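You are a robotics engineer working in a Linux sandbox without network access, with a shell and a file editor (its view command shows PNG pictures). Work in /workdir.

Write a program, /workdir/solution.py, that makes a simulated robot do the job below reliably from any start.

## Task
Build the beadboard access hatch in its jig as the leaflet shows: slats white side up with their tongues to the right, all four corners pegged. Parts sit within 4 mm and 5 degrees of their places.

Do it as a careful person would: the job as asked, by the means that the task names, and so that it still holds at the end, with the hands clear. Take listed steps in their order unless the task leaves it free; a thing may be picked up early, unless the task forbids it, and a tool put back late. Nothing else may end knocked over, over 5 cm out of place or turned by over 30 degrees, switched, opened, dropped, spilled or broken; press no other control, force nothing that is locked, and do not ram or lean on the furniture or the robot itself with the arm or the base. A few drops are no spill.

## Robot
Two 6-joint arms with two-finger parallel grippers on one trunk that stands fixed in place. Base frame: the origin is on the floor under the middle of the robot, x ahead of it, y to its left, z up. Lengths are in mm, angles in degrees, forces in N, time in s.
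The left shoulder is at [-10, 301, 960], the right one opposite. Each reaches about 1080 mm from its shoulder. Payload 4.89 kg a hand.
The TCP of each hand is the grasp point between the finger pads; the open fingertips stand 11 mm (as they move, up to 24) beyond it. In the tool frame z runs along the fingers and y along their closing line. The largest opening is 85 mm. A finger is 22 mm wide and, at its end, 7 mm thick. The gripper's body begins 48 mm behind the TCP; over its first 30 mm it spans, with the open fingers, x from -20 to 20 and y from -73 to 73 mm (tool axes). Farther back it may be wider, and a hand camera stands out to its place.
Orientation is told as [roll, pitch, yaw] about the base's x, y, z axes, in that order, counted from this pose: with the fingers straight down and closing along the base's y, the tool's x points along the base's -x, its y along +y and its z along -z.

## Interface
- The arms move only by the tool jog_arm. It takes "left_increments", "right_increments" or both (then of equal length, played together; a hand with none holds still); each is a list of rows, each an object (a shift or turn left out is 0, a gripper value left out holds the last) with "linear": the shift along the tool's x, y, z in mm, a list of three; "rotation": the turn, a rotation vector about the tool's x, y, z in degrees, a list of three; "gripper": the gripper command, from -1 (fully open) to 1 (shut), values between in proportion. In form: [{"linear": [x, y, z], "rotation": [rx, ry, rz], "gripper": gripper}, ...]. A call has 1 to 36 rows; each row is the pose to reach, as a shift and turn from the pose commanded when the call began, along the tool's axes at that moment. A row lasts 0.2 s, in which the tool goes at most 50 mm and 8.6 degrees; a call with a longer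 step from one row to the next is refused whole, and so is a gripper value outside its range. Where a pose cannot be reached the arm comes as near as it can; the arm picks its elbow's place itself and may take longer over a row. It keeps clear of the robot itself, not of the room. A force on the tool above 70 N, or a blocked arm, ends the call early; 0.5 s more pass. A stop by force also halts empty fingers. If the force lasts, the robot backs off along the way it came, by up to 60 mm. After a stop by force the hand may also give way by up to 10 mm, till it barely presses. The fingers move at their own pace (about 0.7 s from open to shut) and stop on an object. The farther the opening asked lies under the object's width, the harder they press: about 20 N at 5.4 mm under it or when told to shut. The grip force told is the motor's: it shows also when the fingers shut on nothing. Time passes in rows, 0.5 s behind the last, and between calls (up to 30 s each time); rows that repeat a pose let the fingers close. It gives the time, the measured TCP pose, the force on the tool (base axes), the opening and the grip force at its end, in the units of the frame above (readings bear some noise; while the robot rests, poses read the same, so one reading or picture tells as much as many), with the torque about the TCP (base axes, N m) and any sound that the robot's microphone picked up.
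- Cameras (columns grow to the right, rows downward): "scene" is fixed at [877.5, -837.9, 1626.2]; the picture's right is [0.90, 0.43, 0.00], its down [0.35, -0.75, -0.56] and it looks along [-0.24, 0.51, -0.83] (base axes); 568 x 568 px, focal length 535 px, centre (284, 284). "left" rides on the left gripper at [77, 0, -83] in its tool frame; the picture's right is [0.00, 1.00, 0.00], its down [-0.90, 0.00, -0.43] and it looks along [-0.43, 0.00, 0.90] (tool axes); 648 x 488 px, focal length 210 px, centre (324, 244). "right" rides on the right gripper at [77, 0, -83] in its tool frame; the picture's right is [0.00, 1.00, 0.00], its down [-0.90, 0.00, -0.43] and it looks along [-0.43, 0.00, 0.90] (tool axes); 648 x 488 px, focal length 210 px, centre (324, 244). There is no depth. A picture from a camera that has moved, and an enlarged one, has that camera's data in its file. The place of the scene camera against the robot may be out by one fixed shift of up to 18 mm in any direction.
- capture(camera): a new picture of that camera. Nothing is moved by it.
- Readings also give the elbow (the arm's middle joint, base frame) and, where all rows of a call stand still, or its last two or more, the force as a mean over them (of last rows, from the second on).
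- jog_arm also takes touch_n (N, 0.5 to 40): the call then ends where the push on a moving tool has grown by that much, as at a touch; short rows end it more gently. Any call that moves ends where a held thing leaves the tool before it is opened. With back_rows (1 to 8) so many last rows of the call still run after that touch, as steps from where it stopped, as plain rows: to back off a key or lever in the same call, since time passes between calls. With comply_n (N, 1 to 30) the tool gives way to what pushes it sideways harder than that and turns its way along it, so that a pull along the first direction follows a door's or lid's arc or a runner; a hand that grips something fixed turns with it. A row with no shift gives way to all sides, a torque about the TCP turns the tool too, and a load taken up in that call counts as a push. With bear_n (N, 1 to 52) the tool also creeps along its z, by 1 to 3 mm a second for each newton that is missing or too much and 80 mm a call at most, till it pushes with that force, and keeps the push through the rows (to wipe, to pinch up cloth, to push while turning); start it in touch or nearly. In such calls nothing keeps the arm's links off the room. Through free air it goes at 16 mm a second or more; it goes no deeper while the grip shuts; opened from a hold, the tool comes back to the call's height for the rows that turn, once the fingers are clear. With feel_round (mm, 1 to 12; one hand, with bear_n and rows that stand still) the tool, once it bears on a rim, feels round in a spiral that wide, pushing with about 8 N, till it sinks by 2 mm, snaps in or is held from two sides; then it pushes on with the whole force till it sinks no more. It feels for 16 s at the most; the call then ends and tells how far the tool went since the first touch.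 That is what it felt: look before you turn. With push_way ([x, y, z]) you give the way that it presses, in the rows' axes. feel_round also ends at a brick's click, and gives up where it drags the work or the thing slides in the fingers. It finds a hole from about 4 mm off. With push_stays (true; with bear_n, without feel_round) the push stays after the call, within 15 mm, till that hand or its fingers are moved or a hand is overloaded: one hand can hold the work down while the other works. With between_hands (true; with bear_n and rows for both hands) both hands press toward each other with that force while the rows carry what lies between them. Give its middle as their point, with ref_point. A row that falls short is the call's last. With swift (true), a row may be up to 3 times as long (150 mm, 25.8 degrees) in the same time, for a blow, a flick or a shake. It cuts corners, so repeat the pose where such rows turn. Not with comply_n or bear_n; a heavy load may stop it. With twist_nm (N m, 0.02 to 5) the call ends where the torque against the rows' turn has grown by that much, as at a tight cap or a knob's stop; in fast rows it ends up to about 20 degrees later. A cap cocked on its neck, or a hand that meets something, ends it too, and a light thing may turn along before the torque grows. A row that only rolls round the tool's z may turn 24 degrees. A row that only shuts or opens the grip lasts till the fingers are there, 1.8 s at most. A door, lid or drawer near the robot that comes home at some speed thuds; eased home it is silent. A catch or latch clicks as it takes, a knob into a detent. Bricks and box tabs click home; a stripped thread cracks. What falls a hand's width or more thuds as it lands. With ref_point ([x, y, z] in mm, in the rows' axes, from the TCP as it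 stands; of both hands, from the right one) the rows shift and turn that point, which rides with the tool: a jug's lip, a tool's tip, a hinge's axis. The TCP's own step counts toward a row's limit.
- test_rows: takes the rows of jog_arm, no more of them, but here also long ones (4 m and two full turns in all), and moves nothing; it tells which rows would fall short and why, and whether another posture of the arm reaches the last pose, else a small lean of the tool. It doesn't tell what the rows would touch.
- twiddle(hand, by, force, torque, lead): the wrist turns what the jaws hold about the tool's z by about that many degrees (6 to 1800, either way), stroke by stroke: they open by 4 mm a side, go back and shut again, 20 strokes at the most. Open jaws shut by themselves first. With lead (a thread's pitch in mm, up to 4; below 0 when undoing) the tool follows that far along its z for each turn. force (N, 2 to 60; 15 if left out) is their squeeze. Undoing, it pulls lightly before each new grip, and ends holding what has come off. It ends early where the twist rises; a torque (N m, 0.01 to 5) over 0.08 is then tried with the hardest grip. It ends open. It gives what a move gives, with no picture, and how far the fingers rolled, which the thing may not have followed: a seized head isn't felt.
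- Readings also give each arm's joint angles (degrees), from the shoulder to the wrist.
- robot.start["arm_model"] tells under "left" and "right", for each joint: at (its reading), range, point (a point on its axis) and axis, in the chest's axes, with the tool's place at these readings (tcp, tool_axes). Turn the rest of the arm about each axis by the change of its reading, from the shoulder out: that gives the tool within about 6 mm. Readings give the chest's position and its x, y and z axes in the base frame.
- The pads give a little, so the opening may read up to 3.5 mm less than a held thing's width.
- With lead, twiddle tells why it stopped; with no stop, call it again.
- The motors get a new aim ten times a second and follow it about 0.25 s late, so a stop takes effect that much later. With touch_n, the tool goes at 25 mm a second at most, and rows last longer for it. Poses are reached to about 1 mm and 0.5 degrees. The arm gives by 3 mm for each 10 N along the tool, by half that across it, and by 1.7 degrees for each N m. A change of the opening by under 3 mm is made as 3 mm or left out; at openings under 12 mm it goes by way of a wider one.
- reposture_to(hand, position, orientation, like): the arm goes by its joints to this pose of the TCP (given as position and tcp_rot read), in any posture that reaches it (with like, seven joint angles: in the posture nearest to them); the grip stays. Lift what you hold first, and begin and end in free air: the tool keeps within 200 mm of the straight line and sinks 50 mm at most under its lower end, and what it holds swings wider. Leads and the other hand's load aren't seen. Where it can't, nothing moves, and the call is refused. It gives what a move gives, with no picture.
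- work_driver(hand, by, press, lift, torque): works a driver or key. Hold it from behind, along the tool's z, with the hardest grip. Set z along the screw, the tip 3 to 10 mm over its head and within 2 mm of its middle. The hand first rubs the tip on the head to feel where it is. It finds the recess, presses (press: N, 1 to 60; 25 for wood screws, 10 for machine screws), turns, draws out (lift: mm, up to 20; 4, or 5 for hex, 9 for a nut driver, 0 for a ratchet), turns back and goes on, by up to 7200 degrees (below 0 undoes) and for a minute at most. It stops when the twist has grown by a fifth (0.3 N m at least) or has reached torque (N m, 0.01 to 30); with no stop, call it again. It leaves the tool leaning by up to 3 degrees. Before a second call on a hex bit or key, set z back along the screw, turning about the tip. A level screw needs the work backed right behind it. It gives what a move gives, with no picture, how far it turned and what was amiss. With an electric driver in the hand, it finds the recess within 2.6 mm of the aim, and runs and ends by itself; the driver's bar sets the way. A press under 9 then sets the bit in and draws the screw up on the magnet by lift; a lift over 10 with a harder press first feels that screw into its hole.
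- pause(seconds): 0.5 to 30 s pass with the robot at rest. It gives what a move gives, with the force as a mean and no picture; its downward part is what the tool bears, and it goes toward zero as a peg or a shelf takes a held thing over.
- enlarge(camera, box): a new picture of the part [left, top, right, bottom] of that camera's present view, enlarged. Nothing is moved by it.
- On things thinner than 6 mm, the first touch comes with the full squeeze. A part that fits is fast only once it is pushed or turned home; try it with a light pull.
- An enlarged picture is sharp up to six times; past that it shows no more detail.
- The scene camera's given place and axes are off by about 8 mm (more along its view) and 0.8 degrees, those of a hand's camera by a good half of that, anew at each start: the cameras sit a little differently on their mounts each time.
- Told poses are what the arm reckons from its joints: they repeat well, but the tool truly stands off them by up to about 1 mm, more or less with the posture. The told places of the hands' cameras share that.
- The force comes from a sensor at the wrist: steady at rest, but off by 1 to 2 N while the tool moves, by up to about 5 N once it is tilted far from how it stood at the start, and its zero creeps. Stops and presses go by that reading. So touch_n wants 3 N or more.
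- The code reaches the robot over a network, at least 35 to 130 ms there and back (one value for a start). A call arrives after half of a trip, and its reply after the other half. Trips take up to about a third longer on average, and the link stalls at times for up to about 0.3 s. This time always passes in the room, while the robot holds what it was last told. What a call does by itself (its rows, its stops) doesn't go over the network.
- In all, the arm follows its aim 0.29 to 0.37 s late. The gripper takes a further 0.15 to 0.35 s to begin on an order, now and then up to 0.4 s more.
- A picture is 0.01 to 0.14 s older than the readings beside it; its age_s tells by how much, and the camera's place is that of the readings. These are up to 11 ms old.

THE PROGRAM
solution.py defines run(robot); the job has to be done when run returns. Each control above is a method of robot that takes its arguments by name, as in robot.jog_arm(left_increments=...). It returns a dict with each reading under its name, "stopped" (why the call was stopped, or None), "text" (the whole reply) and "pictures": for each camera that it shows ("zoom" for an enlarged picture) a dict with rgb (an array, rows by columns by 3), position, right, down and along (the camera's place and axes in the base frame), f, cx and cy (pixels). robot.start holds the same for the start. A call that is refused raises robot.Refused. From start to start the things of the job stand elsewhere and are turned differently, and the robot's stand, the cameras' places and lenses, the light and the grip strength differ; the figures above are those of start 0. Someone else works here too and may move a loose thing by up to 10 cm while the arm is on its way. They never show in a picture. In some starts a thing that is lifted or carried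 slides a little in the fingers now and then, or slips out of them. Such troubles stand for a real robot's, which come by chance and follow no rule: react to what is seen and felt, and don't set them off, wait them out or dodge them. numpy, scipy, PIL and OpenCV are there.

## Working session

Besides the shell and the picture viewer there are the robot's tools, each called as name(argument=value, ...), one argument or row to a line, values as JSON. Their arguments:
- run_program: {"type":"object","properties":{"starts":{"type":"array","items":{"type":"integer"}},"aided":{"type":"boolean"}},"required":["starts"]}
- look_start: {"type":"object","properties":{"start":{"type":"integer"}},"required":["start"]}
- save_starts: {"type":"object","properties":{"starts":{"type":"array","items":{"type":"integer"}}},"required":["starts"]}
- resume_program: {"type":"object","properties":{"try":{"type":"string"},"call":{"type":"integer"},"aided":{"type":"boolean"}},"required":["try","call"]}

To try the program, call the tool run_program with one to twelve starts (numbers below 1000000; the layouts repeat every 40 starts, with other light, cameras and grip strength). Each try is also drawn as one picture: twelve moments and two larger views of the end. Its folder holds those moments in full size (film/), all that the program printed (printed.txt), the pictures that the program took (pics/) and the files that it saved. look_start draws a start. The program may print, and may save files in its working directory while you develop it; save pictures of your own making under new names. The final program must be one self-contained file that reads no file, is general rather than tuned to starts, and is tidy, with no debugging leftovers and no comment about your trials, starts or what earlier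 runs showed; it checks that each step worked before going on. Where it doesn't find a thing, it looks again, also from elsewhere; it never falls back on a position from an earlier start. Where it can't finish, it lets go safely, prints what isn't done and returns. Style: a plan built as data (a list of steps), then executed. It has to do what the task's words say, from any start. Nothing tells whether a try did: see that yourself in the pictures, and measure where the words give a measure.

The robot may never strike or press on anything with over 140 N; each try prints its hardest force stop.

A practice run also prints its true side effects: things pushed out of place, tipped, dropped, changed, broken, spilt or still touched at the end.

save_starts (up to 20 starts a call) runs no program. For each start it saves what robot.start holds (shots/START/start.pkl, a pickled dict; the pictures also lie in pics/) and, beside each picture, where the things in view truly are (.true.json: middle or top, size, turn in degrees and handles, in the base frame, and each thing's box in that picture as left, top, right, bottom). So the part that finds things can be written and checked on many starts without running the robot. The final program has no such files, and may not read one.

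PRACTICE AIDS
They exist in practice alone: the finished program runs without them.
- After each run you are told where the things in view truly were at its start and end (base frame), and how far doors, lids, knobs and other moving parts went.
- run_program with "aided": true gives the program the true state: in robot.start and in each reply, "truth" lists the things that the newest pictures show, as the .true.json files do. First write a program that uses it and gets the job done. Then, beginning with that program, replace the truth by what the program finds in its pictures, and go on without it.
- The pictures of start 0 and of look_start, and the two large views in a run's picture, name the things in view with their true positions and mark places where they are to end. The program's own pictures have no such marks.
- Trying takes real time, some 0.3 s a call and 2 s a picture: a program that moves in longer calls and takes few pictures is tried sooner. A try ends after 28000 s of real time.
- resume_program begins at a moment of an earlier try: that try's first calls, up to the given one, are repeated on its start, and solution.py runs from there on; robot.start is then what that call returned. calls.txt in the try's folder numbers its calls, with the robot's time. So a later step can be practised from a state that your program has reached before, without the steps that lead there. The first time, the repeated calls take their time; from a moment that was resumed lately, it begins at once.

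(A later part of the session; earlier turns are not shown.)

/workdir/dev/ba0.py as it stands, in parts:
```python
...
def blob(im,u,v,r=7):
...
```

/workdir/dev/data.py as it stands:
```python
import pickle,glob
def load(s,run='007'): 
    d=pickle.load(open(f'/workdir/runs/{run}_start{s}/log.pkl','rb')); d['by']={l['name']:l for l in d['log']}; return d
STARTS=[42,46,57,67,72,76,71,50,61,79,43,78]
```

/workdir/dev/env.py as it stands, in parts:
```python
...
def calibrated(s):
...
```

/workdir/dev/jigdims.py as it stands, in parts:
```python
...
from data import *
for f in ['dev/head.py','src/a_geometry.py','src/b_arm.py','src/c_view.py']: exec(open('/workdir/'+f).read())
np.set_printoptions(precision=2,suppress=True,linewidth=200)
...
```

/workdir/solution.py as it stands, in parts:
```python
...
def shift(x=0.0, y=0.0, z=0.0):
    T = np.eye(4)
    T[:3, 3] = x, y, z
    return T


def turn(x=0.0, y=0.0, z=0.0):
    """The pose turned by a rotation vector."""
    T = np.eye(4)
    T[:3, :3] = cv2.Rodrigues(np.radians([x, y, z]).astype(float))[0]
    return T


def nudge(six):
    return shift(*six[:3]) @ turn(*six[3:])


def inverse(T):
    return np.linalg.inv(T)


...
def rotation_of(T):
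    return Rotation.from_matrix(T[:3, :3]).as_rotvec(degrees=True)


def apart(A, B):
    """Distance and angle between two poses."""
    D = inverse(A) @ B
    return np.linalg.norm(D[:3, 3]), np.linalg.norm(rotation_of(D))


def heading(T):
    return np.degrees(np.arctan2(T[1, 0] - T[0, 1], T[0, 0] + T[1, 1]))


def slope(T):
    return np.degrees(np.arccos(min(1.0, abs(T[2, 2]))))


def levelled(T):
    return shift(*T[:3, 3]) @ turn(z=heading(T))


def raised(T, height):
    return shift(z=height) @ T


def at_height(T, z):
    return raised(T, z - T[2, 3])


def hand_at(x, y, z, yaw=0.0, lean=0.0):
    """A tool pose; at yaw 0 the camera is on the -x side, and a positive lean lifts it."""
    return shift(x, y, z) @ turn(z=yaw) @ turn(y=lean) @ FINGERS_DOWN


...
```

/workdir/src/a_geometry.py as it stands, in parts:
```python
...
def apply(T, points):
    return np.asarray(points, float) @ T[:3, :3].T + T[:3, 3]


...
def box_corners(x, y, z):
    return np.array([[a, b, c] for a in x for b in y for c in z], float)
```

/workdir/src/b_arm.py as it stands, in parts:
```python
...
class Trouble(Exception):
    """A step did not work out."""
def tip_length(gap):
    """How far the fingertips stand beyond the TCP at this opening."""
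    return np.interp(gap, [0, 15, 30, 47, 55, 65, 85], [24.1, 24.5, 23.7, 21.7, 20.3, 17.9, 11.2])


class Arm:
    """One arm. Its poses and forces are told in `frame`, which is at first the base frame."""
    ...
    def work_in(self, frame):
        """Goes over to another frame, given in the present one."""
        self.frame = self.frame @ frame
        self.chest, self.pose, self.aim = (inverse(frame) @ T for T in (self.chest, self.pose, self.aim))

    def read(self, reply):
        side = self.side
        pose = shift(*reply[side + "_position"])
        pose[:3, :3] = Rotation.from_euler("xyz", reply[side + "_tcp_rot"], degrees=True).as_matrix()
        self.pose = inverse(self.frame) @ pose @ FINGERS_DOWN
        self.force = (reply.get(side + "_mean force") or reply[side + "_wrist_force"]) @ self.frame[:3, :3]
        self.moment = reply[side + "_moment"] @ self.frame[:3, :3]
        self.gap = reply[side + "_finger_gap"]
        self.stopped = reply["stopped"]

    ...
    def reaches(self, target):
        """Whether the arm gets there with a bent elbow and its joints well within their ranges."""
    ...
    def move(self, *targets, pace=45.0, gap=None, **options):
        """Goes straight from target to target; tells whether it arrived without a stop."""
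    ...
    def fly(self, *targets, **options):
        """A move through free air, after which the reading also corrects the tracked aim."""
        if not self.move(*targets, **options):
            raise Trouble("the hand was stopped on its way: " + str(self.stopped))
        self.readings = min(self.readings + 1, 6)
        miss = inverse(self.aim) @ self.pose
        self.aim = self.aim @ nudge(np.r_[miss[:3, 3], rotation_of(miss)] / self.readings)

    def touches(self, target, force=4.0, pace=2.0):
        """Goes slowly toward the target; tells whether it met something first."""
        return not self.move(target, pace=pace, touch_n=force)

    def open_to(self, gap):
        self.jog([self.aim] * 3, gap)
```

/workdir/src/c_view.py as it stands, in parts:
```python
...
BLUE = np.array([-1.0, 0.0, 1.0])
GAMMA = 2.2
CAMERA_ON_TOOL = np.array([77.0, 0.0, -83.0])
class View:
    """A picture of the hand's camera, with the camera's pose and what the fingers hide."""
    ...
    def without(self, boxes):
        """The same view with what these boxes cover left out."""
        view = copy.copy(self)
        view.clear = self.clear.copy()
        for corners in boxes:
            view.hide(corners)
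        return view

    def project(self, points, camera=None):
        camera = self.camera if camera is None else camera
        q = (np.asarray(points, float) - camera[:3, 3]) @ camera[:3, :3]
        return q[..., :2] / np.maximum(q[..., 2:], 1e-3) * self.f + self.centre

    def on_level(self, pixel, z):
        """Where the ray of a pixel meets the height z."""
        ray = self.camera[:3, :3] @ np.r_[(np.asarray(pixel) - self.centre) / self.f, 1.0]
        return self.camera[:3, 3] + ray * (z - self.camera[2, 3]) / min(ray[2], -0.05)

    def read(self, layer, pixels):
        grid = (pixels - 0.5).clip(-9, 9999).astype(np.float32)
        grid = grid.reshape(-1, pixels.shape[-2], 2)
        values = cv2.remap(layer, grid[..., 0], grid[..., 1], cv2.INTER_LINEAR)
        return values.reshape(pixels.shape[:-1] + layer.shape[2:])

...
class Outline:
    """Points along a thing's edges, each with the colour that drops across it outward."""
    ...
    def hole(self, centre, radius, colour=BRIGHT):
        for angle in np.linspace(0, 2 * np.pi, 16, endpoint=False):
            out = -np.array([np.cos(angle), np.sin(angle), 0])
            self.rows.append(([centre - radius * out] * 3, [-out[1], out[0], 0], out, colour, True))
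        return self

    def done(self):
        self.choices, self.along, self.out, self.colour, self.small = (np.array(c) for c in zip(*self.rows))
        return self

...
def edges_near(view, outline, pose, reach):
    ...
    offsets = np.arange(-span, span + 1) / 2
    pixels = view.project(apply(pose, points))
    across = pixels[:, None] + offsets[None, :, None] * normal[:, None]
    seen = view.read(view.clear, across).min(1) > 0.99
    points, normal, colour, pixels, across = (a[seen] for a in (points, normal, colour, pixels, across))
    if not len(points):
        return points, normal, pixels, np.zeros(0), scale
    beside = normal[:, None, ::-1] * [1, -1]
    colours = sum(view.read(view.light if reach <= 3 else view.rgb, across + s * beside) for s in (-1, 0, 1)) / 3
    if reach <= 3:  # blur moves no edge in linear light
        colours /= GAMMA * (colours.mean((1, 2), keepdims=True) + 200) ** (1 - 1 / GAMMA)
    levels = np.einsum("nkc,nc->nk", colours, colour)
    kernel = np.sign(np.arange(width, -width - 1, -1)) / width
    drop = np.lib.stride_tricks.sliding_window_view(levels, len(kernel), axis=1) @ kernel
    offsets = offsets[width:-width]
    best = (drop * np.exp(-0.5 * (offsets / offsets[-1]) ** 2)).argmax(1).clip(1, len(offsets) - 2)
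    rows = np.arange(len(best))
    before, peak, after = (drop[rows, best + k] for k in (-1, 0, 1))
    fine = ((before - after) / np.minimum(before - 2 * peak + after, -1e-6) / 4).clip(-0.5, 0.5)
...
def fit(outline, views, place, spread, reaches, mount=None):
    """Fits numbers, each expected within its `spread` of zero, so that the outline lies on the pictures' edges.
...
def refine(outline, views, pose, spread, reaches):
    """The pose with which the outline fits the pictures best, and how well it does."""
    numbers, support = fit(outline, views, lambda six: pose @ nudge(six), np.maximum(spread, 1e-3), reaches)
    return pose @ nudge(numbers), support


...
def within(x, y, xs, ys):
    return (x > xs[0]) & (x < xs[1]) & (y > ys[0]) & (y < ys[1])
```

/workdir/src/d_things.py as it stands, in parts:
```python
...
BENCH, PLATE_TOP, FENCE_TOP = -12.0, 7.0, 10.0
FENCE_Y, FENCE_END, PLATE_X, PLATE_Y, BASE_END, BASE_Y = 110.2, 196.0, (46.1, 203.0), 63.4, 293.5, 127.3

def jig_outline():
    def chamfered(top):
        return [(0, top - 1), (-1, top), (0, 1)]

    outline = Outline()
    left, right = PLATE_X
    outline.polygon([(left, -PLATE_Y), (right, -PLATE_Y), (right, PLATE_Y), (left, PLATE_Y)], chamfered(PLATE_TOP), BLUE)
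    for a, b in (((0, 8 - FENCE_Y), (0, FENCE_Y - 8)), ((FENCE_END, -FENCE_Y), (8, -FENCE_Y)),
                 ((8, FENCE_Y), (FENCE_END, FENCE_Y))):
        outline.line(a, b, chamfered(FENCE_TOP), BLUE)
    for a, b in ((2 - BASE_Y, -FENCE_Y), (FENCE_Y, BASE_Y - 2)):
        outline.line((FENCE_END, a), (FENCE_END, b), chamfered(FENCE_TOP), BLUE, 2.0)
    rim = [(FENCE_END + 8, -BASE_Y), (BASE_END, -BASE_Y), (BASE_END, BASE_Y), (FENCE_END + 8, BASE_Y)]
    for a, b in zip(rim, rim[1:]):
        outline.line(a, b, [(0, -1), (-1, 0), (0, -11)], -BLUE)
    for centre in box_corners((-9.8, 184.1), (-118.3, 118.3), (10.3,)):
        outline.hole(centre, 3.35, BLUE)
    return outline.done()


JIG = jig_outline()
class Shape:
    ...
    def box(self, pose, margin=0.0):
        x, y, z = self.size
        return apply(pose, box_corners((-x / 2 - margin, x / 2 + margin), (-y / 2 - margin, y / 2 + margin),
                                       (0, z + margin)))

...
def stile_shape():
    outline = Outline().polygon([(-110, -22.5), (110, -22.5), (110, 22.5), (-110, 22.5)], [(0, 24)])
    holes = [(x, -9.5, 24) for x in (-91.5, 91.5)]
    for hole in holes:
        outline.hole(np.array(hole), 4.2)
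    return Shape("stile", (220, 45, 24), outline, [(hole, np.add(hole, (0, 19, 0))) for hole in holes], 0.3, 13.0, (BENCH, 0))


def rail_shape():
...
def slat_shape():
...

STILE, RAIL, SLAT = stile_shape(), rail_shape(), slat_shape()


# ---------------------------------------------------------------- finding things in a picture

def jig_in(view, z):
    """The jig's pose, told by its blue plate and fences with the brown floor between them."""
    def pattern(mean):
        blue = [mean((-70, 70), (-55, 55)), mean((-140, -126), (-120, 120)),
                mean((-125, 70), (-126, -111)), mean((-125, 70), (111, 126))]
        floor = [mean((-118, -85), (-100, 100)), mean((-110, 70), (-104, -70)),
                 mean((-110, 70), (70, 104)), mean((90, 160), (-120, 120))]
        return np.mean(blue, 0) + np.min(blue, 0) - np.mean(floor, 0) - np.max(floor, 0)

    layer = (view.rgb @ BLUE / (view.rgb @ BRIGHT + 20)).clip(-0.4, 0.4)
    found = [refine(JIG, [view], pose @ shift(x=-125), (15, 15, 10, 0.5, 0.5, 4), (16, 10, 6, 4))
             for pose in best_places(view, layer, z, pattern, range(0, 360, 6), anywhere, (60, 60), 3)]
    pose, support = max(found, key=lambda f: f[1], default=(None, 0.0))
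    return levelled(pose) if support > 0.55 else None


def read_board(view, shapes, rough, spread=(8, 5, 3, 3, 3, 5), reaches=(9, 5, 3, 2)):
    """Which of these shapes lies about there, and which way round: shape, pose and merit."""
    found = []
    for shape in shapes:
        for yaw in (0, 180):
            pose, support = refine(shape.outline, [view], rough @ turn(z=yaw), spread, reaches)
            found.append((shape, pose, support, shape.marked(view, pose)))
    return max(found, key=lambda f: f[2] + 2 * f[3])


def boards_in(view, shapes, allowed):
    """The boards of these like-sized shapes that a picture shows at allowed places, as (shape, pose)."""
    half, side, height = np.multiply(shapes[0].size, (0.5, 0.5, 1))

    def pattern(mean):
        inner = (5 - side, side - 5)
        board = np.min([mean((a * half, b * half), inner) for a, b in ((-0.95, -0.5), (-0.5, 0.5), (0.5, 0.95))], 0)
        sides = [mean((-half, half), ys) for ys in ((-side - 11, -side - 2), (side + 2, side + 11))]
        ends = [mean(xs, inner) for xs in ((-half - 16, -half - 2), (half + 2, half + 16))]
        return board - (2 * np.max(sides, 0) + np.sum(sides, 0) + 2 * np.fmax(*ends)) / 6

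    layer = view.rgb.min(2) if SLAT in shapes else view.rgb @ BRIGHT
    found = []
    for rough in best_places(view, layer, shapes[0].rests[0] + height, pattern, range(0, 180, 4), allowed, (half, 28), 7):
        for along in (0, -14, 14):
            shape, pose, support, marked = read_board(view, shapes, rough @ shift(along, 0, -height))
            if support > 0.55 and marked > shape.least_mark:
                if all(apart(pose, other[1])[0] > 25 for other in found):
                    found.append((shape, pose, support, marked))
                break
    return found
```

```bash
cd /workdir && python3 - <<'E'
p='src/c_view.py'; s=open(p).read()
s=s.replace('''    colours = sum(view.read(view.light if reach <= 3 else view.rgb, across + s * beside) for s in (-1, 0, 1)) / 3
    if reach <= 3:  # blur moves no edge in linear light
''','''    linear = reach <= 3 and colour.min() > 0  # in linear light, blur does not move a bright thing's edge
    colours = sum(view.read(view.light if linear else view.rgb, across + s * beside) for s in (-1, 0, 1)) / 3
    if linear:
''')
open(p,'w').write(s)
p='src/d_things.py'; s=open(p).read()
s=s.replace("found.append((shape, pose, support, marked))\n                break","found.append((shape, pose))\n                break").replace("support > 0.55 and marked > shape.least_mark","support > 0.66 and marked > shape.least_mark")
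open(p,'w').write(s)
E
cat > src/e_hand.py <<'E'
# ---------------------------------------------------------------- seeing and handling

CARRY = 66.0     # the TCP's height on its way; what it holds then clears the hatch and the pegs
SHUT = 0.0
BAR_VIEWS = [hand_at(-150, -20, 280), hand_at(-260, -20, 260, 180), hand_at(-180, -100, 200), hand_at(-180, 60, 200),
             hand_at(120, -40, 260)]
SLAT_VIEWS = [hand_at(310, -30, 190, 180, 25), hand_at(290, -140, 150, 180, 25), hand_at(310, 40, 150, 180, 25),
              hand_at(120, -40, 260, 180)]


def on_bench(x, y):
    return within(x, y, (-450, 640), (-260, 175))


class Hand:
    """The working arm with its camera: looks, takes, carries and lets go."""

    def __init__(self, robot):
        self.robot, self.arm = robot, Arm(robot, "right")
        self.mount = np.eye(4)
        self.load = None

    def picture(self):
        picture = self.robot.capture(camera="right")["pictures"]["right"]
        view = View(picture, self.arm.pose, self.arm.gap, self.arm.frame, self.mount)
        DBG.view(view)
        return view

    def travel(self, target, gap=None, pace=45.0):
        """Goes up, over and down to the target, and turns only well in front of the leaflet."""
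        here = self.arm.aim
        way = []
        distance, angle = apart(here, target)
        if angle > 10 or np.linalg.norm((target - here)[:2, 3]) > 15:
            way = [at_height(T, max(T[2, 3], CARRY)) for T in (here, target)]
        if angle > 30:
            way[1:1] = [shift(y=min(0, 10 - T[1, 3])) @ T for T in way]
        way = [T for T, after in zip(way, way[1:] + [target]) if max(apart(T, after)) > 0.5]
        self.arm.fly(*way, target, gap=gap, pace=pace)

    def look(self, pose, gap=None):
        self.travel(pose, gap)
        return self.picture()

    def find_jig(self):
        """Finds the jig, and with it how the camera sits; from then on the arm works in the jig's frame."""
        arm = self.arm
        arm.fly(at_height(arm.aim, max(1060.0, arm.aim[2, 3])))
        for x, y, yaw in ((620, -200, 0), (700, -350, 45), (560, -120, 90), (720, -260, 0)):
            arm.fly(hand_at(x, y, 1060, yaw))
            jig = jig_in(self.picture(), 752.0)
            if jig is not None:
                break
        else:
            raise Trouble("the jig was not found")
        arm.work_in(jig)
        poses = hand_at(140, 0, 150), hand_at(125, -60, 120, -90, 25), hand_at(50, 0, 120, 180, 25), hand_at(125, 30, 130, 90)
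        views = [self.look(pose, 85) for pose in poses]

        def calibrate(pose, height_spread, reaches):
            for view in views:
                view.camera = view.told
            numbers, support = fit(JIG, views, lambda n: pose @ shift(*n[:3]) @ turn(z=n[3]),
                                   (20, 20, height_spread, 3, 6, 6, 6, 1, 1, 1), reaches, lambda n: nudge(n[4:]))
            if support < 0.6:
                raise Trouble("the jig's edges were not clear")
            log("calib", numbers, support)
            return pose @ shift(*numbers[:3]) @ turn(z=numbers[3]), nudge(numbers[4:])

        jig, self.mount = calibrate(np.eye(4), 10, (14, 8, 4, 3, 2, 1.5))
        on_plate = jig @ hand_at(150, 0, PLATE_TOP + tip_length(SHUT), 90)
        self.travel(raised(on_plate, 8), SHUT)
        if not arm.touches(raised(on_plate, -6), pace=1.5):
            raise Trouble("the jig's plate was not felt")
        log("plate felt", arm.pose[2, 3] - on_plate[2, 3], arm.force)
        jig = raised(jig, arm.pose[2, 3] - on_plate[2, 3])
        arm.fly(raised(arm.aim, 40))
        jig, self.mount = calibrate(jig, 0.1, (10, 6, 4, 3, 2, 1.5))
        arm.work_in(jig)

    def in_hand(self, view, shape, held):
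        """How the board sits in the fingers now."""
        pose, support = refine(shape.outline, [view], view.tool @ held, (8, 1, 3, 1.5, 6, 1), (9, 5, 3, 2, 1.5))
        log("  in hand", six(inverse(view.tool @ held) @ pose), round(support, 2), "gap", self.arm.gap)
        if support < 0.6:
            raise Trouble(f"the {shape.name} is not in the fingers as it should be")
        return inverse(view.tool) @ pose

    def take_board(self, shape, pose, yaw, lean=0.0):
        """Takes a board by its long edges; gives its pose in the tool's frame."""
        arm, width = self.arm, shape.size[1]
        grip = self.grip_on(shape, yaw, lean)
        for _ in range(3):
            view = self.look(raised(pose @ grip, 52), width + 12)
            found, seen, support, marked = read_board(view, [shape], pose, (8, 5, 5, 6, 6, 5), (9, 5, 3, 2, 1.5))
            log("  hover", six(inverse(pose) @ seen), round(support, 2), round(marked, 2), "z %.1f slope %.1f" % (seen[2, 3], slope(seen)))
            if support < 0.66 or marked < shape.least_mark or apart(pose, seen)[1] > 90:
                raise Trouble(f"the {shape.name} is no longer where it was seen")
            distance, angle = apart(pose, seen)
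            pose = levelled(seen) if slope(seen) < 2.5 else seen
            if distance < 8 and angle < 8:
                break
        tool = pose @ grip
        arm.fly(raised(tool, shape.size[2] - shape.grip_height + 5), gap=width + 9)
        if arm.touches(tool, 5.0, 3.0):
            arm.move(raised(arm.aim, 30))
            raise Trouble(f"the fingers met something beside the {shape.name}")
        arm.open_to(width - 12)
        log("  grip", arm.gap, arm.squeeze, arm.force, six(inverse(tool) @ arm.pose))
        if abs(arm.gap - width + 1) > 3.5:
            arm.open_to(width + 9)
            raise Trouble(f"the fingers did not get the {shape.name}")
        held = inverse(arm.pose) @ pose
        self.load = shape
        arm.fly(raised(arm.aim, 30), pace=20.0)
        return self.in_hand(self.picture(), shape, held)

    @staticmethod
    def grip_on(shape, yaw, lean=0.0):
        """The tool's pose on a board, with the lowest corner of the fingers at the board's grip height."""
        tip = shift(z=-tip_length(shape.size[1]))
        return hand_at(0, 0, shape.grip_height + 9 * np.sin(np.radians(lean)), yaw, lean) @ tip

    def let_go(self, gap):
        self.arm.open_to(gap)
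        self.load = None
        self.arm.move(raised(self.arm.aim, 25))

    def push(self, start, way, force):
        """Pushes with the shut fingers, their tips coming down at `start`; gives where the tips stop."""
        arm = self.arm
        tool = raised(start, tip_length(SHUT))
        self.travel(at_height(tool, 54), SHUT)
        if arm.touches(tool, 5.0, 4.0):
            arm.move(at_height(arm.aim, 54))
            raise Trouble("the fingers met something on their way down")
        met = arm.touches(shift(*way) @ tool, force)
        end = arm.pose[:3, 3].copy()
        log("  push", met, end, arm.force, arm.stopped)
        back = shift(*-4 * np.divide(way, np.linalg.norm(way))) @ arm.aim
        arm.move(back, at_height(back, CARRY))
        return end
E
cat > src/f_job.py <<'E'
# ---------------------------------------------------------------- the job

class Job:
    def __init__(self, robot):
        self.robot, self.hand = robot, Hand(robot)
        self.arm = self.hand.arm
        self.placed, self.vacated = [], []

    def get_ready(self):
        other = Arm(self.robot, "left")
        other.fly(at_height(other.aim, max(1100.0, other.aim[2, 3])), hand_at(300, 520, 1150))
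        self.hand.find_jig()

    def loose(self, shape):
        """The loose boards of this shape."""
        shapes, views = ([SLAT], SLAT_VIEWS) if shape is SLAT else ([STILE, RAIL], BAR_VIEWS)
        for pose in views:
            view = self.hand.look(pose, 85).without(kind.box(at) for kind, at in self.placed)
            found = [at for kind, at in boards_in(view, shapes, on_bench) if kind is shape]
            if found:
                return sorted(found, key=lambda at: at[1, 3])
        raise Trouble(f"no loose {shape.name} was found")

    def fetch(self, shape, yaw):
        hand = self.hand
        pose = self.loose(shape)[0]
        log(shape.name, "at", pose[:3, 3], heading(pose))
        lean = next((lean for lean in range(0, 51, 5)
                     if all(self.arm.reaches(raised(pose @ hand.grip_on(shape, yaw, lean), z)) for z in (0, 55))), None)
        if lean is None:
            raise Trouble(f"the {shape.name} is out of reach")
        if lean:
            held = hand.take_board(shape, pose, yaw, lean)
            pose = self.vacated[-1]
            hand.travel(raised(pose @ inverse(held), 20))
            held = hand.in_hand(hand.picture(), shape, held)
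            self.arm.touches(raised(pose @ inverse(held), -6), 3.0)
            log("  set down", (self.arm.pose @ held)[2, 3] - pose[2, 3])
            hand.let_go(shape.size[1] + 9)
        elif slope(pose) < 3:
            self.vacated.append(levelled(pose))
        return hand.take_board(shape, pose, yaw)

    def bring(self, shape, target, yaw):
        """Fetches a board and holds it over the target; gives its pose in the tool's frame."""
        hand = self.hand
        held = self.fetch(shape, (yaw - heading(target)) % 360)
        hand.travel(at_height(target, 28) @ inverse(held))
        view = hand.picture()
        held = hand.in_hand(view, shape, held)
        boxes = [kind.box(at, 1.0) for kind, at in self.placed] + [shape.box(view.tool @ held, 1.0)]
        jig, support = refine(JIG, [view.without(boxes)], np.eye(4), (1, 1, 0.3, 0, 0, 0.5), (3, 2, 1.5))
        log("  jig here", six(jig), round(support, 2))
        return held

    def lower(self, target, held, above):
        arm = self.arm
        for dx, dy in ((0, 0), (0, 0.9), (0, -0.9), (0.9, 0), (-0.9, 0)):
            tool = shift(dx, dy) @ target @ inverse(held)
            arm.move(raised(tool, above))
            arm.touches(raised(tool, -3), 10.0)
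            at = arm.pose @ held
            log("  lowered", dx, dy, six(inverse(shift(*target[:3, 3])) @ at @ turn(z=-heading(target))), arm.force, arm.moment)
            if at[2, 3] < target[2, 3] + 1.5:
                return
        raise Trouble("the part does not go down into its place")

    def slide(self, held, way, force):
        arm = self.arm
        met = arm.touches(shift(*way) @ arm.aim, force)
        at = arm.pose @ held
        log("  slid", way, met, at[:3, 3], round(heading(at), 2), arm.force, arm.moment)
        return at[:3, 3]

    def check(self, shape, target, pose):
        view = self.hand.look(pose, 85)
        at, support = refine(shape.outline, [view.without(kind.box(at) for kind, at in self.placed)], target,
                             (3, 3, 0, 0, 0, 1), (5, 3, 2, 1.5))
        log("  check", at[:3, 3] - target[:3, 3], round(heading(inverse(target) @ at), 2), round(support, 2))
        self.placed.append((shape, target))

    def lay_stile(self):
        target = shift(22.5) @ turn(z=90)
        held = self.bring(STILE, shift(0.6) @ target, 90)
        self.lower(shift(0.6) @ target, held, 13)
        self.arm.move(raised(self.arm.aim, 1))
        for way in ((0, 5, 0), (0, -6, 0), (0, 0.8, 0), (5, 0, 0), (-6, 0, 0)):
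            self.slide(held, way, 6)
        self.hand.let_go(54)
        self.check(STILE, target, hand_at(30, 40, 110, 90))

    def slide_rail(self, side):
        target = shift(125, side * 87.5) @ turn(z=90 - 90 * side)
        start = shift(31, -0.6 * side) @ target
        held = self.bring(RAIL, start, 0)
        self.lower(start, held, 13)
        self.arm.move(raised(self.arm.aim, 0.3))
        for way in ((0, -5 * side, 0), (0, 6 * side, 0), (-34, 0, 0)):
            at = self.slide(held, way, 8)
        self.hand.let_go(54)
        self.hand.push(hand_at(at[0] + 106 + 16, side * 90, 5), (125 - at[0] - 10, 0, 0), 15)
        self.check(RAIL, target, hand_at(200, side * 40 + 20, 110, 90))

    def slide_slat(self, number):
        target = shift(60.5 + 42 * number, 0, PLATE_TOP) @ turn(z=90)
        start = shift(231.5 - target[0, 3]) @ target
        held = self.bring(SLAT, start, 90)
        tool = start @ inverse(held)
        self.arm.move(raised(tool, 13))
        met = self.arm.touches(tool, 6.0)
        log("  down", met, (self.arm.pose @ held)[:3, 3], self.arm.force, self.arm.moment)
        at = self.slide(held, (target[0, 3] + 18 - 231.5, 0, 0), 10)
        if at[0] > 215:
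            raise Trouble("slat stuck")
        self.hand.let_go(53)
        self.hand.push(hand_at(at[0] + 23.5 + 13, 0, 8.5, 90), (target[0, 3] - at[0] - 12, 0, 0), 15)
        self.check(SLAT, target, hand_at(target[0, 3] + 10, 30, 100, 90))

    def slide_stile(self):
        target = shift(227.5) @ turn(z=-90)
        start = shift(30) @ target
        held = self.bring(STILE, start, 90)
        self.lower(start, held, 20)
        self.arm.move(raised(self.arm.aim, 0.3))
        at = self.slide(held, (-19, 0, 0), 10)
        self.hand.let_go(52)
        self.hand.push(hand_at(at[0] + 22.5 + 16, 0, 6, 90), (227.5 - at[0] - 14, 0, 0), 20)
        self.placed = []
        self.check(STILE, target, hand_at(220, 40, 110, 90))


PLAN = [
    ("find the jig", Job.get_ready, {}),
    ("lay the left stile", Job.lay_stile, {}),
    ("slide in the near rail", Job.slide_rail, {"side": -1}),
    ("slide in the far rail", Job.slide_rail, {"side": 1}),
    *[(f"slide in slat {n + 1}", Job.slide_slat, {"number": n}) for n in range(4)],
    ("slide on the right stile", Job.slide_stile, {}),
]


def run(robot):
    job = Job(robot)
    try:
        for title, step, details in PLAN:
            log("==", title)
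            step(job, **details)
    except Trouble as trouble:
        print("Not done:", trouble)
    finally:
        DBG.save(job)
E
cat > dev/head.py <<'E'
import copy
import pickle
import cv2
import numpy as np
from scipy.spatial.transform import Rotation
np.set_printoptions(precision=2, suppress=True, linewidth=200)
class DBG:
    views, lines = [], []
    def view(v):
        DBG.views.append(dict(rgb=v.rgb.astype(np.uint8), f=v.f, centre=v.centre, told=v.told, tool=v.tool, camera=v.camera, clear=v.clear.astype(np.uint8)))
        log("   [pic %d]" % (len(DBG.views) - 1))
    def save(job):
        pickle.dump(dict(views=DBG.views, frame=job.arm.frame, mount=job.hand.mount), open("dbg.pkl", "wb"))
        open("log.txt", "w").write("\n".join(DBG.lines) + "\n")
        DBG.views.clear(); DBG.lines.clear()
def log(*a): DBG.lines.append(" ".join("%.2f" % x if isinstance(x, float) else str(x) for x in a))
def six(T): return np.r_[T[:3, 3], rotation_of(T)]
E
sed -i 's/        self.gap = reply\[side + "_finger_gap"\]/        self.gap, self.squeeze = reply[side + "_finger_gap"], reply[side + "_finger_force"]/' src/b_arm.py
cat > dev/build.sh <<'E'
#!/bin/bash
cd /workdir; for f in dev/head.py src/[a-z]_*.py; do cat $f; echo; echo; done > solution.py; python3 -c "import ast;ast.parse(open('/workdir/solution.py').read())"
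E
chmod +x dev/build.sh; dev/build.sh; python3 -c "exec(open('/workdir/solution.py').read())"
```

```text
(no output)
```

run_program(
  starts=[8],
)

```text
start 8: the program ran to its end; ended at 259 s after 126 calls; force stops 0; side effects: bp slat2 is still touched; picture: runs/009_start8/film.png
truly, at the start (base frame, mm): grooved stile middle [367.0, -41.0, 752.0], turned -129.0 degrees; tenoned rail middle [551.0, 60.0, 752.0], turned 136.0 degrees; grooved stile middle [476.0, -22.0, 752.0], turned 51.0 degrees; tenoned rail middle [620.0, 130.0, 752.0], turned -44.0 degrees; beadboard slat middle [877.0, -502.0, 755.0], turned 45.0 degrees; button peg middle [601.0, -293.0, 757.0], turned -143.0 degrees; beadboard slat middle [931.0, -447.0, 755.0], turned 45.0 degrees; button peg middle [651.0, -338.0, 757.0], turned 95.0 degrees; beadboard slat middle [986.0, -393.0, 755.0], turned 45.0 degrees; button peg middle [773.0, -385.0, 757.0], turned -5.0 degrees; beadboard slat middle [1040.0, -338.0, 755.0], turned 45.0 degrees; button peg middle [704.0, -327.0, 757.0], turned -78.0 degrees; leaflet middle [893.0, 81.0, 873.0], turned -45.0 degrees
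truly, at the end (base frame, mm): grooved stile middle [684.0, -90.0, 764.0], turned -45.0 degrees; tenoned rail middle [695.0, -224.0, 764.0], turned -45.0 degrees; grooved stile middle [476.0, -22.0, 752.0], turned 51.0 degrees; tenoned rail middle [819.0, -100.0, 764.0], turned 135.0 degrees; beadboard slat middle [712.0, -116.0, 764.0], turned -45.0 degrees; button peg middle [601.0, -293.0, 757.0], turned -143.0 degrees; beadboard slat middle [829.0, -234.0, 766.0], turned -44.0 degrees; button peg middle [651.0, -338.0, 757.0], turned 95.0 degrees; beadboard slat middle [986.0, -393.0, 755.0], turned 45.0 degrees; button peg middle [773.0, -385.0, 757.0], turned -5.0 degrees; beadboard slat middle [1040.0, -338.0, 755.0], turned 45.0 degrees; button peg middle [704.0, -327.0, 757.0], turned -78.0 degrees; leaflet middle [893.0, 81.0, 873.0], turned -45.0 degrees; finished sample shelf middle [1209.0, -261.0, 792.0], turned 135.0 degrees
Not done: slat stuck
```

```bash
cd /workdir && cat runs/009_start8/log.txt | grep -v '\[pic' | cut -c1-220
```

```text
== find the jig
calib [-1.49 -1.18  0.06 -0.22 -0.75 -2.97 -2.32 -0.21  0.    0.31] 0.98
plate felt 0.23 [-0.21 -0.07  0.9 ]
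calib [-0.03  0.03 -0.01 -0.02 -0.74 -2.9  -2.52 -0.2  -0.    0.33] 0.99
== lay the left stile
stile at [-236.37 -191.21  -12.  ] 5.72
  hover [ 0.09 -0.71 -1.12  1.55  0.3  -0.08] 1.00 0.76 z -13.1 slope 0.4
  grip 45.20 32.70 [ 0.16 -0.2   0.59] [ 0.06 -0.16 -0.27  0.2   0.    0.1 ]
  in hand [ 0.26 -0.37 -0.22  0.29 -0.15 -0.1 ] 1.00 gap 45.20
  in hand [-0.14 -0.28 -0.08 -0.01 -0.04 -0.02] 1.00 gap 45.20
  jig here [-0.93 -0.46 -0.02  0.   -0.   -0.05] 0.97
  lowered 0 0 [-0.01 -0.03 -0.79 -0.01 -0.02 -0.08] [-0.13 -1.98  3.8 ] [0.2  0.17 0.05]
  slid (0, 5, 0) True [23.1   0.18 -0.79] 90.02 [-0.27 -1.42  3.3 ] [-0.26  0.15 -0.09]
  slid (0, -6, 0) True [22.75 -0.82 -0.99] 90.02 [ 0.14  0.85 -0.9 ] [ 0.1  -0.03  0.06]
  slid (0, 0.8, 0) False [22.75 -0.82 -1.09] 89.92 [-0.78 -0.08  3.1 ] [-0.24  0.06 -0.03]
  slid (5, 0, 0) True [23.04 -0.6  -1.09] 90.12 [-0.84 -1.14  4.  ] [-0.09  0.09  0.03]
  slid (-6, 0, 0) True [21.38 -0.26 -0.98] 90.12 [ 1.06  0.08 -0.8 ] [ 0.07 -0.01  0.  ]
  check [-1.22  0.56 -0.  ] -0.00 0.86
== slide in the near rail
rail at [-178.11   10.28  -11.49] 1.03
  hover [-1.12 -0.07 -1.69 -1.08 -1.52 -0.23] 0.98 0.82 z -13.2 slope 0.3
  grip 44.80 32.60 [ 0.08 -0.28  0.29] [ 0.02 -0.03 -0.13 -0.2   0.1   0.06]
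  in hand [-0.35  0.04 -0.12  0.06  0.04  0.01] 1.00 gap 44.80
  in hand [-0.24 -0.03  0.28  0.13  0.26 -0.01] 1.00 gap 44.80
  jig here [ 0.26 -0.81 -0.06 -0.   -0.    0.08] 1.00
  lowered 0 0 [ 0.14  0.49 -0.9  -0.18 -0.2   0.3 ] [-0.84 -0.85  3.2 ] [-0.03 -0.13  0.02]
  slid (0, 5, 0) True [156.07 -86.25  -0.9 ] -179.79 [ 0.22 -1.34  0.8 ] [ 0.07 -0.25  0.12]
  slid (0, -6, 0) True [156.64 -88.27  -1.  ] -179.80 [-0.22  0.92 -0.7 ] [ 0.   -0.03  0.03]
  slid (-34, 0, 0) False [124.66 -88.46  -0.79] -179.70 [ 6.58 -0.74 -0.4 ] [0.06 0.03 0.09]
  push False [240.88 -89.6   30.31] [10.53  0.84 -0.4 ] None
  check [-0.41  0.04 -0.  ] 0.04 1.00
== slide in the far rail
rail at [-178.84  108.56  -12.21] -179.14
  hover [ 1.63 -0.4  -1.16 -0.23  0.39 -0.16] 0.98 0.87 z -13.4 slope 0.7
  grip 44.80 32.60 [ 0.01 -0.3   0.24] [-0.27  0.05  0.56 -0.1   0.1   0.06]
  in hand [ 0.13 -0.26 -0.18 -0.09  0.23  0.03] 1.00 gap 44.80
  in hand [ 0.72 -0.08 -3.92 -0.32 -1.14 -0.36] 1.00 gap 44.80
  jig here [0. 0. 0. 0. 0. 0.] 0.00
  lowered 0 0 [ 0.34  0.86 -0.48  0.09 -0.42 -0.14] [-1.33 -1.49  3.8 ] [ 0.02 -0.26 -0.03]
  slid (0, -5, 0) True [156.01  85.84  -0.38] -0.05 [-0.15  0.99  0.3 ] [-0.03 -0.18 -0.02]
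  slid (0, 6, 0) True [156.42  87.98  -0.38] -0.04 [-0.21 -1.2  -0.3 ] [0.04 0.   0.07]
  slid (-34, 0, 0) False [123.54  87.72  -0.28] -0.04 [ 3.12 -1.11 -0.3 ] [-0.06  0.03  0.05]
  push False [239.89  90.08  29.21] [6.92 0.89 0.1 ] None
  check [-1.71  0.3  -0.  ] 0.13 1.00
== slide in slat 1
slat at [ 449.13 -153.01   -1.89] 179.89
  hover [-1.14  0.43 -1.11 -0.48  0.5   0.13] 1.00 0.27 z -3.0 slope 0.5
  grip 47.20 33.40 [-0.11 -0.13  0.61] [ 0.08 -0.39 -0.4  -0.2   0.1  -0.02]
  in hand [-0.26 -0.34 -0.28  0.06  0.14 -0.16] 0.98 gap 47.20
  in hand [ 0.06 -0.28  0.12  0.04  0.03 -0.03] 1.00 gap 47.20
  jig here [ 0.26  0.27  0.01  0.   -0.    0.04] 0.88
  down False [232.07  -0.1    6.85] [ 0.28 -0.28 -0.3 ] [0.03 0.04 0.  ]
  slid (np.float64(-153.0), 0, 0) False [80.5  -0.04  6.95] 90.13 [ 5.16  0.24 -1.9 ] [-0.02  0.05 -0.03]
  push False [89.17 -0.12 33.21] [10.82  0.28  0.2 ] None
  check [-0.88 -0.   -0.  ] 0.07 1.00
== slide in slat 2
slat at [448.46 -76.81  -0.75] 179.63
  hover [-1.05 -0.79 -1.96 -1.32  0.98  0.39] 1.00 0.25 z -2.7 slope 0.5
  grip 47.20 32.60 [-0.07 -0.49  1.24] [ 0.32 -0.01 -0.95 -0.1   0.3  -0.21]
  in hand [-0.48 -0.14 -0.28 -0.03  0.16 -0.02] 0.94 gap 47.20
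  in hand [ 0.01 -0.19  0.   -0.02  0.19  0.02] 1.00 gap 47.20
  jig here [ 0.27  0.26  0.    0.   -0.    0.05] 0.88
  down False [231.65   0.29   7.48] [-0.14 -0.14  0.  ] [ 0.01 -0.02  0.01]
  slid (np.float64(-111.0), 0, 0) True [226.43   0.33   7.68] 90.73 [ 2.34 -0.48 -0.7 ] [ 0.06 -0.01  0.13]
```

View /workdir/runs/009_start8/film.png

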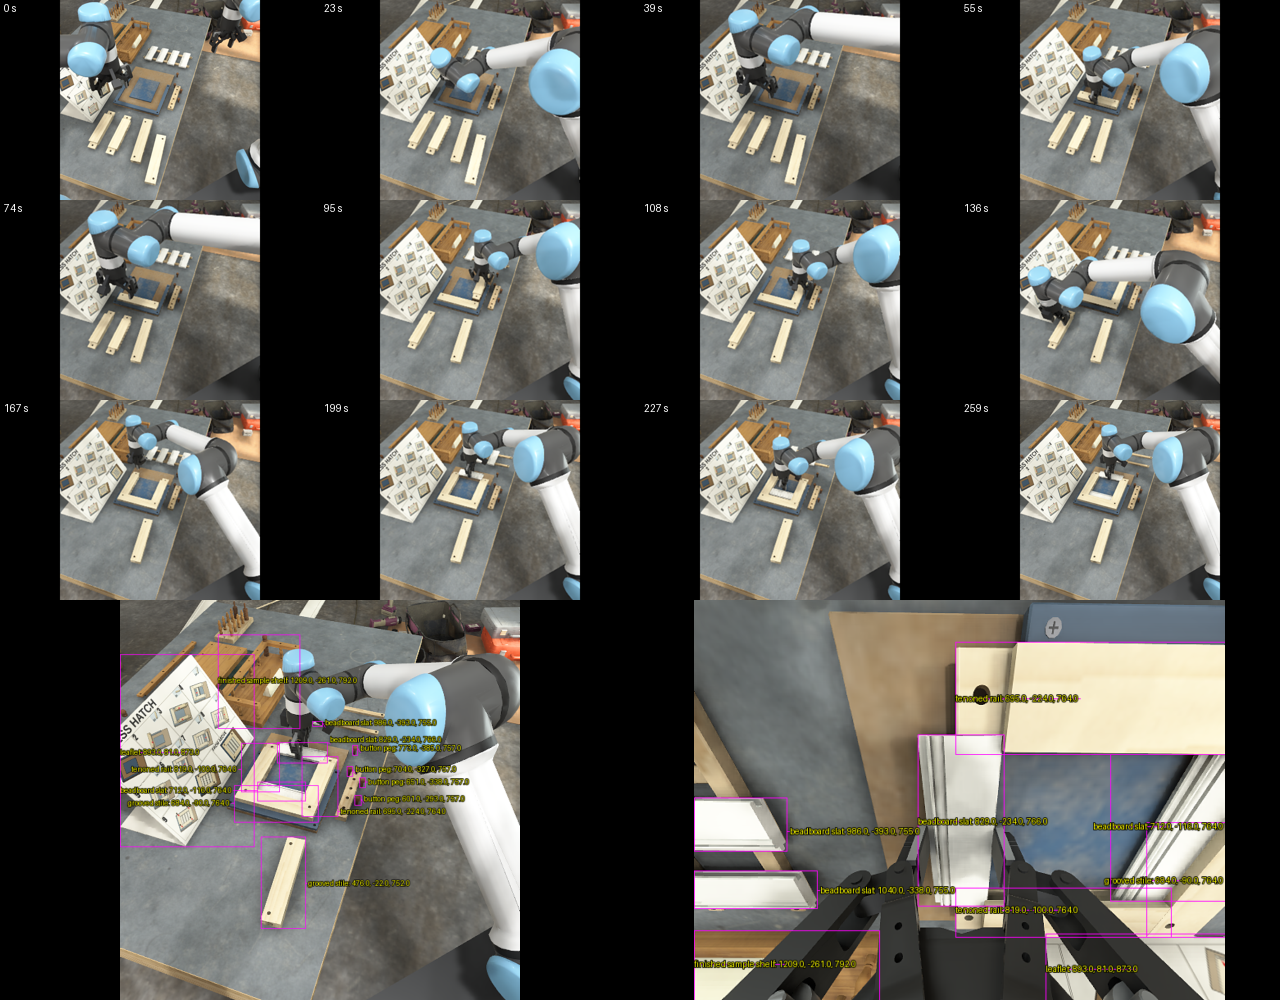

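```bash
cd /workdir && python3 - <<'E'
p='src/d_things.py'; s=open(p).read()
s=s.replace("110.2, 196.0, (46.1, 203.0), 63.4, 293.5, 127.3","110.5, 197.0, (46.3, 204.0), 63.7, 295.0, 128.0").replace("box_corners((-9.8, 184.1), (-118.3, 118.3), (10.3,))","box_corners((-9.6, 185.0), (-119.0, 119.0), (10.3,))")
s=s.replace('''STILE, RAIL, SLAT = stile_shape(), rail_shape(), slat_shape()
''','''STILE, RAIL, SLAT = stile_shape(), rail_shape(), slat_shape()
HOLE = Outline().hole(np.zeros(3), 4.2).done()


def rings(*sections):
    angles = np.linspace(0, 2 * np.pi, 32, endpoint=False)
    return np.array([[r * np.cos(a), r * np.sin(a), z] for r, z in sections for a in angles])


class Peg:
    """A peg's silhouette. Its frame: the origin in the middle of its head, z from the tip to the head."""
    name, tip, top = "peg", -26.0, 8.0
    head, shank = rings((7.5, -4), (7.5, 4), (5.5, top)), rings((4, -4), (4, tip + 1.5), (2.8, tip))

    def hulls(self, view, pose):
        for points in (self.head, self.shank):
            pixels = view.project(apply(pose, points)).astype(np.float32)
            order = cv2.convexHull(pixels, returnPoints=False)[:, 0]
            yield points[order], pixels[order]

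    def facing(self, view, pose, reach):
        hulls, places, normals = list(self.hulls(view, pose)), [], []
        for (points, pixels), (_, other) in zip(hulls, hulls[::-1]):
            sides = np.roll(pixels, -1, 0) - pixels
            lengths = np.linalg.norm(sides, axis=1)
            way = np.r_[0, np.cumsum(lengths)]
            for at in np.linspace(0, way[-1], 36, endpoint=False):
                k = np.searchsorted(way, at, "right") - 1
                part = (at - way[k]) / lengths[k]
                if cv2.pointPolygonTest(other, (pixels[k] + part * sides[k]).tolist(), True) < -0.02 * way[-1]:
                    places.append(points[k] + part * (points[(k + 1) % len(points)] - points[k]))
                    normals.append(sides[k, ::-1] * [1, -1] / lengths[k])
        return np.array(places), np.array(normals), np.tile(RED, (len(places), 1))

    def overlap(self, view, blob, pose):
        """How well the silhouette covers a patch of the picture, from 0 to 1."""
        drawn = np.zeros(blob.shape, np.uint8)
        for _, pixels in self.hulls(view, pose):
            cv2.fillConvexPoly(drawn, np.round(pixels - 0.5).clip(-9999, 9999).astype(np.int32), 1)
        drawn = (drawn > 0) & (view.clear > 0)
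        return (drawn & blob).sum() / max(1, (drawn | blob).sum())


PEG = Peg()
''')
s+='''

def red_patches(view):
    """Patches of the pegs' red-brown, as (mask, middle pixel, rough area in square mm)."""
    smooth = cv2.GaussianBlur(view.rgb, (0, 0), max(0.8, view.f / 400)) + 8
    redness = np.log(smooth[..., 0] / smooth[..., 1]) - view.cast
    count, labels, stats, middles = cv2.connectedComponentsWithStats(((redness > 0.29) * view.clear).astype(np.uint8))
    patches = []
    for k in range(1, count):
        depth = (inverse(view.camera) @ shift(*view.on_level(middles[k], 5.0)))[2, 3]
        area = stats[k, cv2.CC_STAT_AREA] * (depth / view.f) ** 2
        if 50 < area < 700:
            patches.append((labels == k, middles[k] + 0.5, area))
    return patches
'''
open(p,'w').write(s)
p='src/c_view.py'; s=open(p).read()
s=s.replace("GAMMA = 2.2","RED = np.array([1.5, -2.0, 0.0])\nGAMMA = 2.2")
open(p,'w').write(s)
E
cd dev; cat > t4.py <<'E'
from env import *
ims=[]
for s in STARTS:
    d=load(s); rgb=d['by']['pegs']['pic']['rgb'].astype(np.float32)
    sm=cv2.GaussianBlur(rgb,(0,0),0.8)+8
    red=np.log(sm[...,0]/sm[...,1]); 
    bench=np.median(red[115:130,120:520]); floor=np.median(red[215:260,275:290]); 
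    d2,J,x,sup,V=calibrated(s); v=V['pegs']
    P={tuple(t['centre']) for t in d['by']['pegs']['truth'] if 'peg' in t['name']}
    vals=[]
    for c in P:
        q=v.project(apply(inverse(J),c)+[0,0,8]).astype(int); 
        vals.append(np.round([red[q[1],q[0]],np.log(sm[q[1],q[0],1]/sm[q[1],q[0],2])],2).tolist())
    print(s,'bench %.2f %.2f floor %.2f %.2f'%(bench,np.median(np.log(sm[...,1]/sm[...,2])[115:130,120:520]),floor,np.median(np.log(sm[...,1]/sm[...,2])[215:260,275:290])),vals)
    ims.append(np.hstack([rgb[80:280,130:520],np.dstack([(red-bench)*400+40]*3)[80:280,130:520]]).clip(0,255).astype(np.uint8))
save(ims,2)
E
python3 t4.py
```

```text
42 bench 0.03 0.01 floor 0.22 0.25 [[0.3700000047683716, 0.3199999928474426], [0.3700000047683716, 0.3100000023841858], [0.3700000047683716, 0.3199999928474426], [0.3700000047683716, 0.3199999928474426]]
46 bench 0.01 0.06 floor 0.21 0.31 [[0.33000001311302185, 0.36000001430511475], [0.3499999940395355, 0.38999998569488525], [0.3499999940395355, 0.3799999952316284], [0.36000001430511475, 0.41999998688697815]]
57 bench -0.02 0.02 floor 0.17 0.27 [[0.3400000035762787, 0.36000001430511475], [0.36000001430511475, 0.38999998569488525], [0.3499999940395355, 0.3400000035762787], [0.33000001311302185, 0.3499999940395355]]
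67 bench -0.06 -0.01 floor 0.14 0.25 [[0.2800000011920929, 0.27000001072883606], [0.25999999046325684, 0.2800000011920929], [0.27000001072883606, 0.2800000011920929], [0.2800000011920929, 0.30000001192092896]]
72 bench -0.04 -0.03 floor 0.15 0.21 [[0.2800000011920929, 0.2800000011920929], [0.28999999165534973, 0.27000001072883606], [0.30000001192092896, 0.2800000011920929], [0.2800000011920929, 0.27000001072883606]]
76 bench -0.05 0.01 floor 0.15 0.26 [[0.30000001192092896, 0.33000001311302185], [0.3100000023841858, 0.3700000047683716], [0.30000001192092896, 0.3499999940395355], [0.30000001192092896, 0.3400000035762787]]
71 bench 0.03 0.08 floor 0.23 0.31 [[0.3799999952316284, 0.36000001430511475], [0.3499999940395355, 0.3799999952316284], [0.36000001430511475, 0.4099999964237213], [0.3499999940395355, 0.3799999952316284]]
50 bench -0.05 -0.10 floor 0.14 0.13 [[0.28999999165534973, 0.20999999344348907], [0.28999999165534973, 0.2199999988079071], [0.27000001072883606, 0.20999999344348907], [0.28999999165534973, 0.20999999344348907]]
61 bench -0.04 0.01 floor 0.15 0.26 [[0.30000001192092896, 0.33000001311302185], [0.28999999165534973, 0.30000001192092896], [0.27000001072883606, 0.33000001311302185], [0.3100000023841858, 0.3199999928474426]]
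79 bench -0.04 -0.01 floor 0.17 0.24 [[0.3100000023841858, 0.3199999928474426], [0.30000001192092896, 0.3100000023841858], [0.30000001192092896, 0.30000001192092896], [0.3100000023841858, 0.3100000023841858]]
43 bench -0.04 0.01 floor 0.17 0.26 [[0.28999999165534973, 0.3100000023841858], [0.28999999165534973, 0.33000001311302185], [0.3100000023841858, 0.3400000035762787], [0.28999999165534973, 0.3400000035762787]]
78 bench -0.03 -0.01 floor 0.16 0.26 [[0.28999999165534973, 0.28999999165534973], [0.3100000023841858, 0.3100000023841858], [0.2800000011920929, 0.2800000011920929], [0.30000001192092896, 0.3100000023841858]]
```

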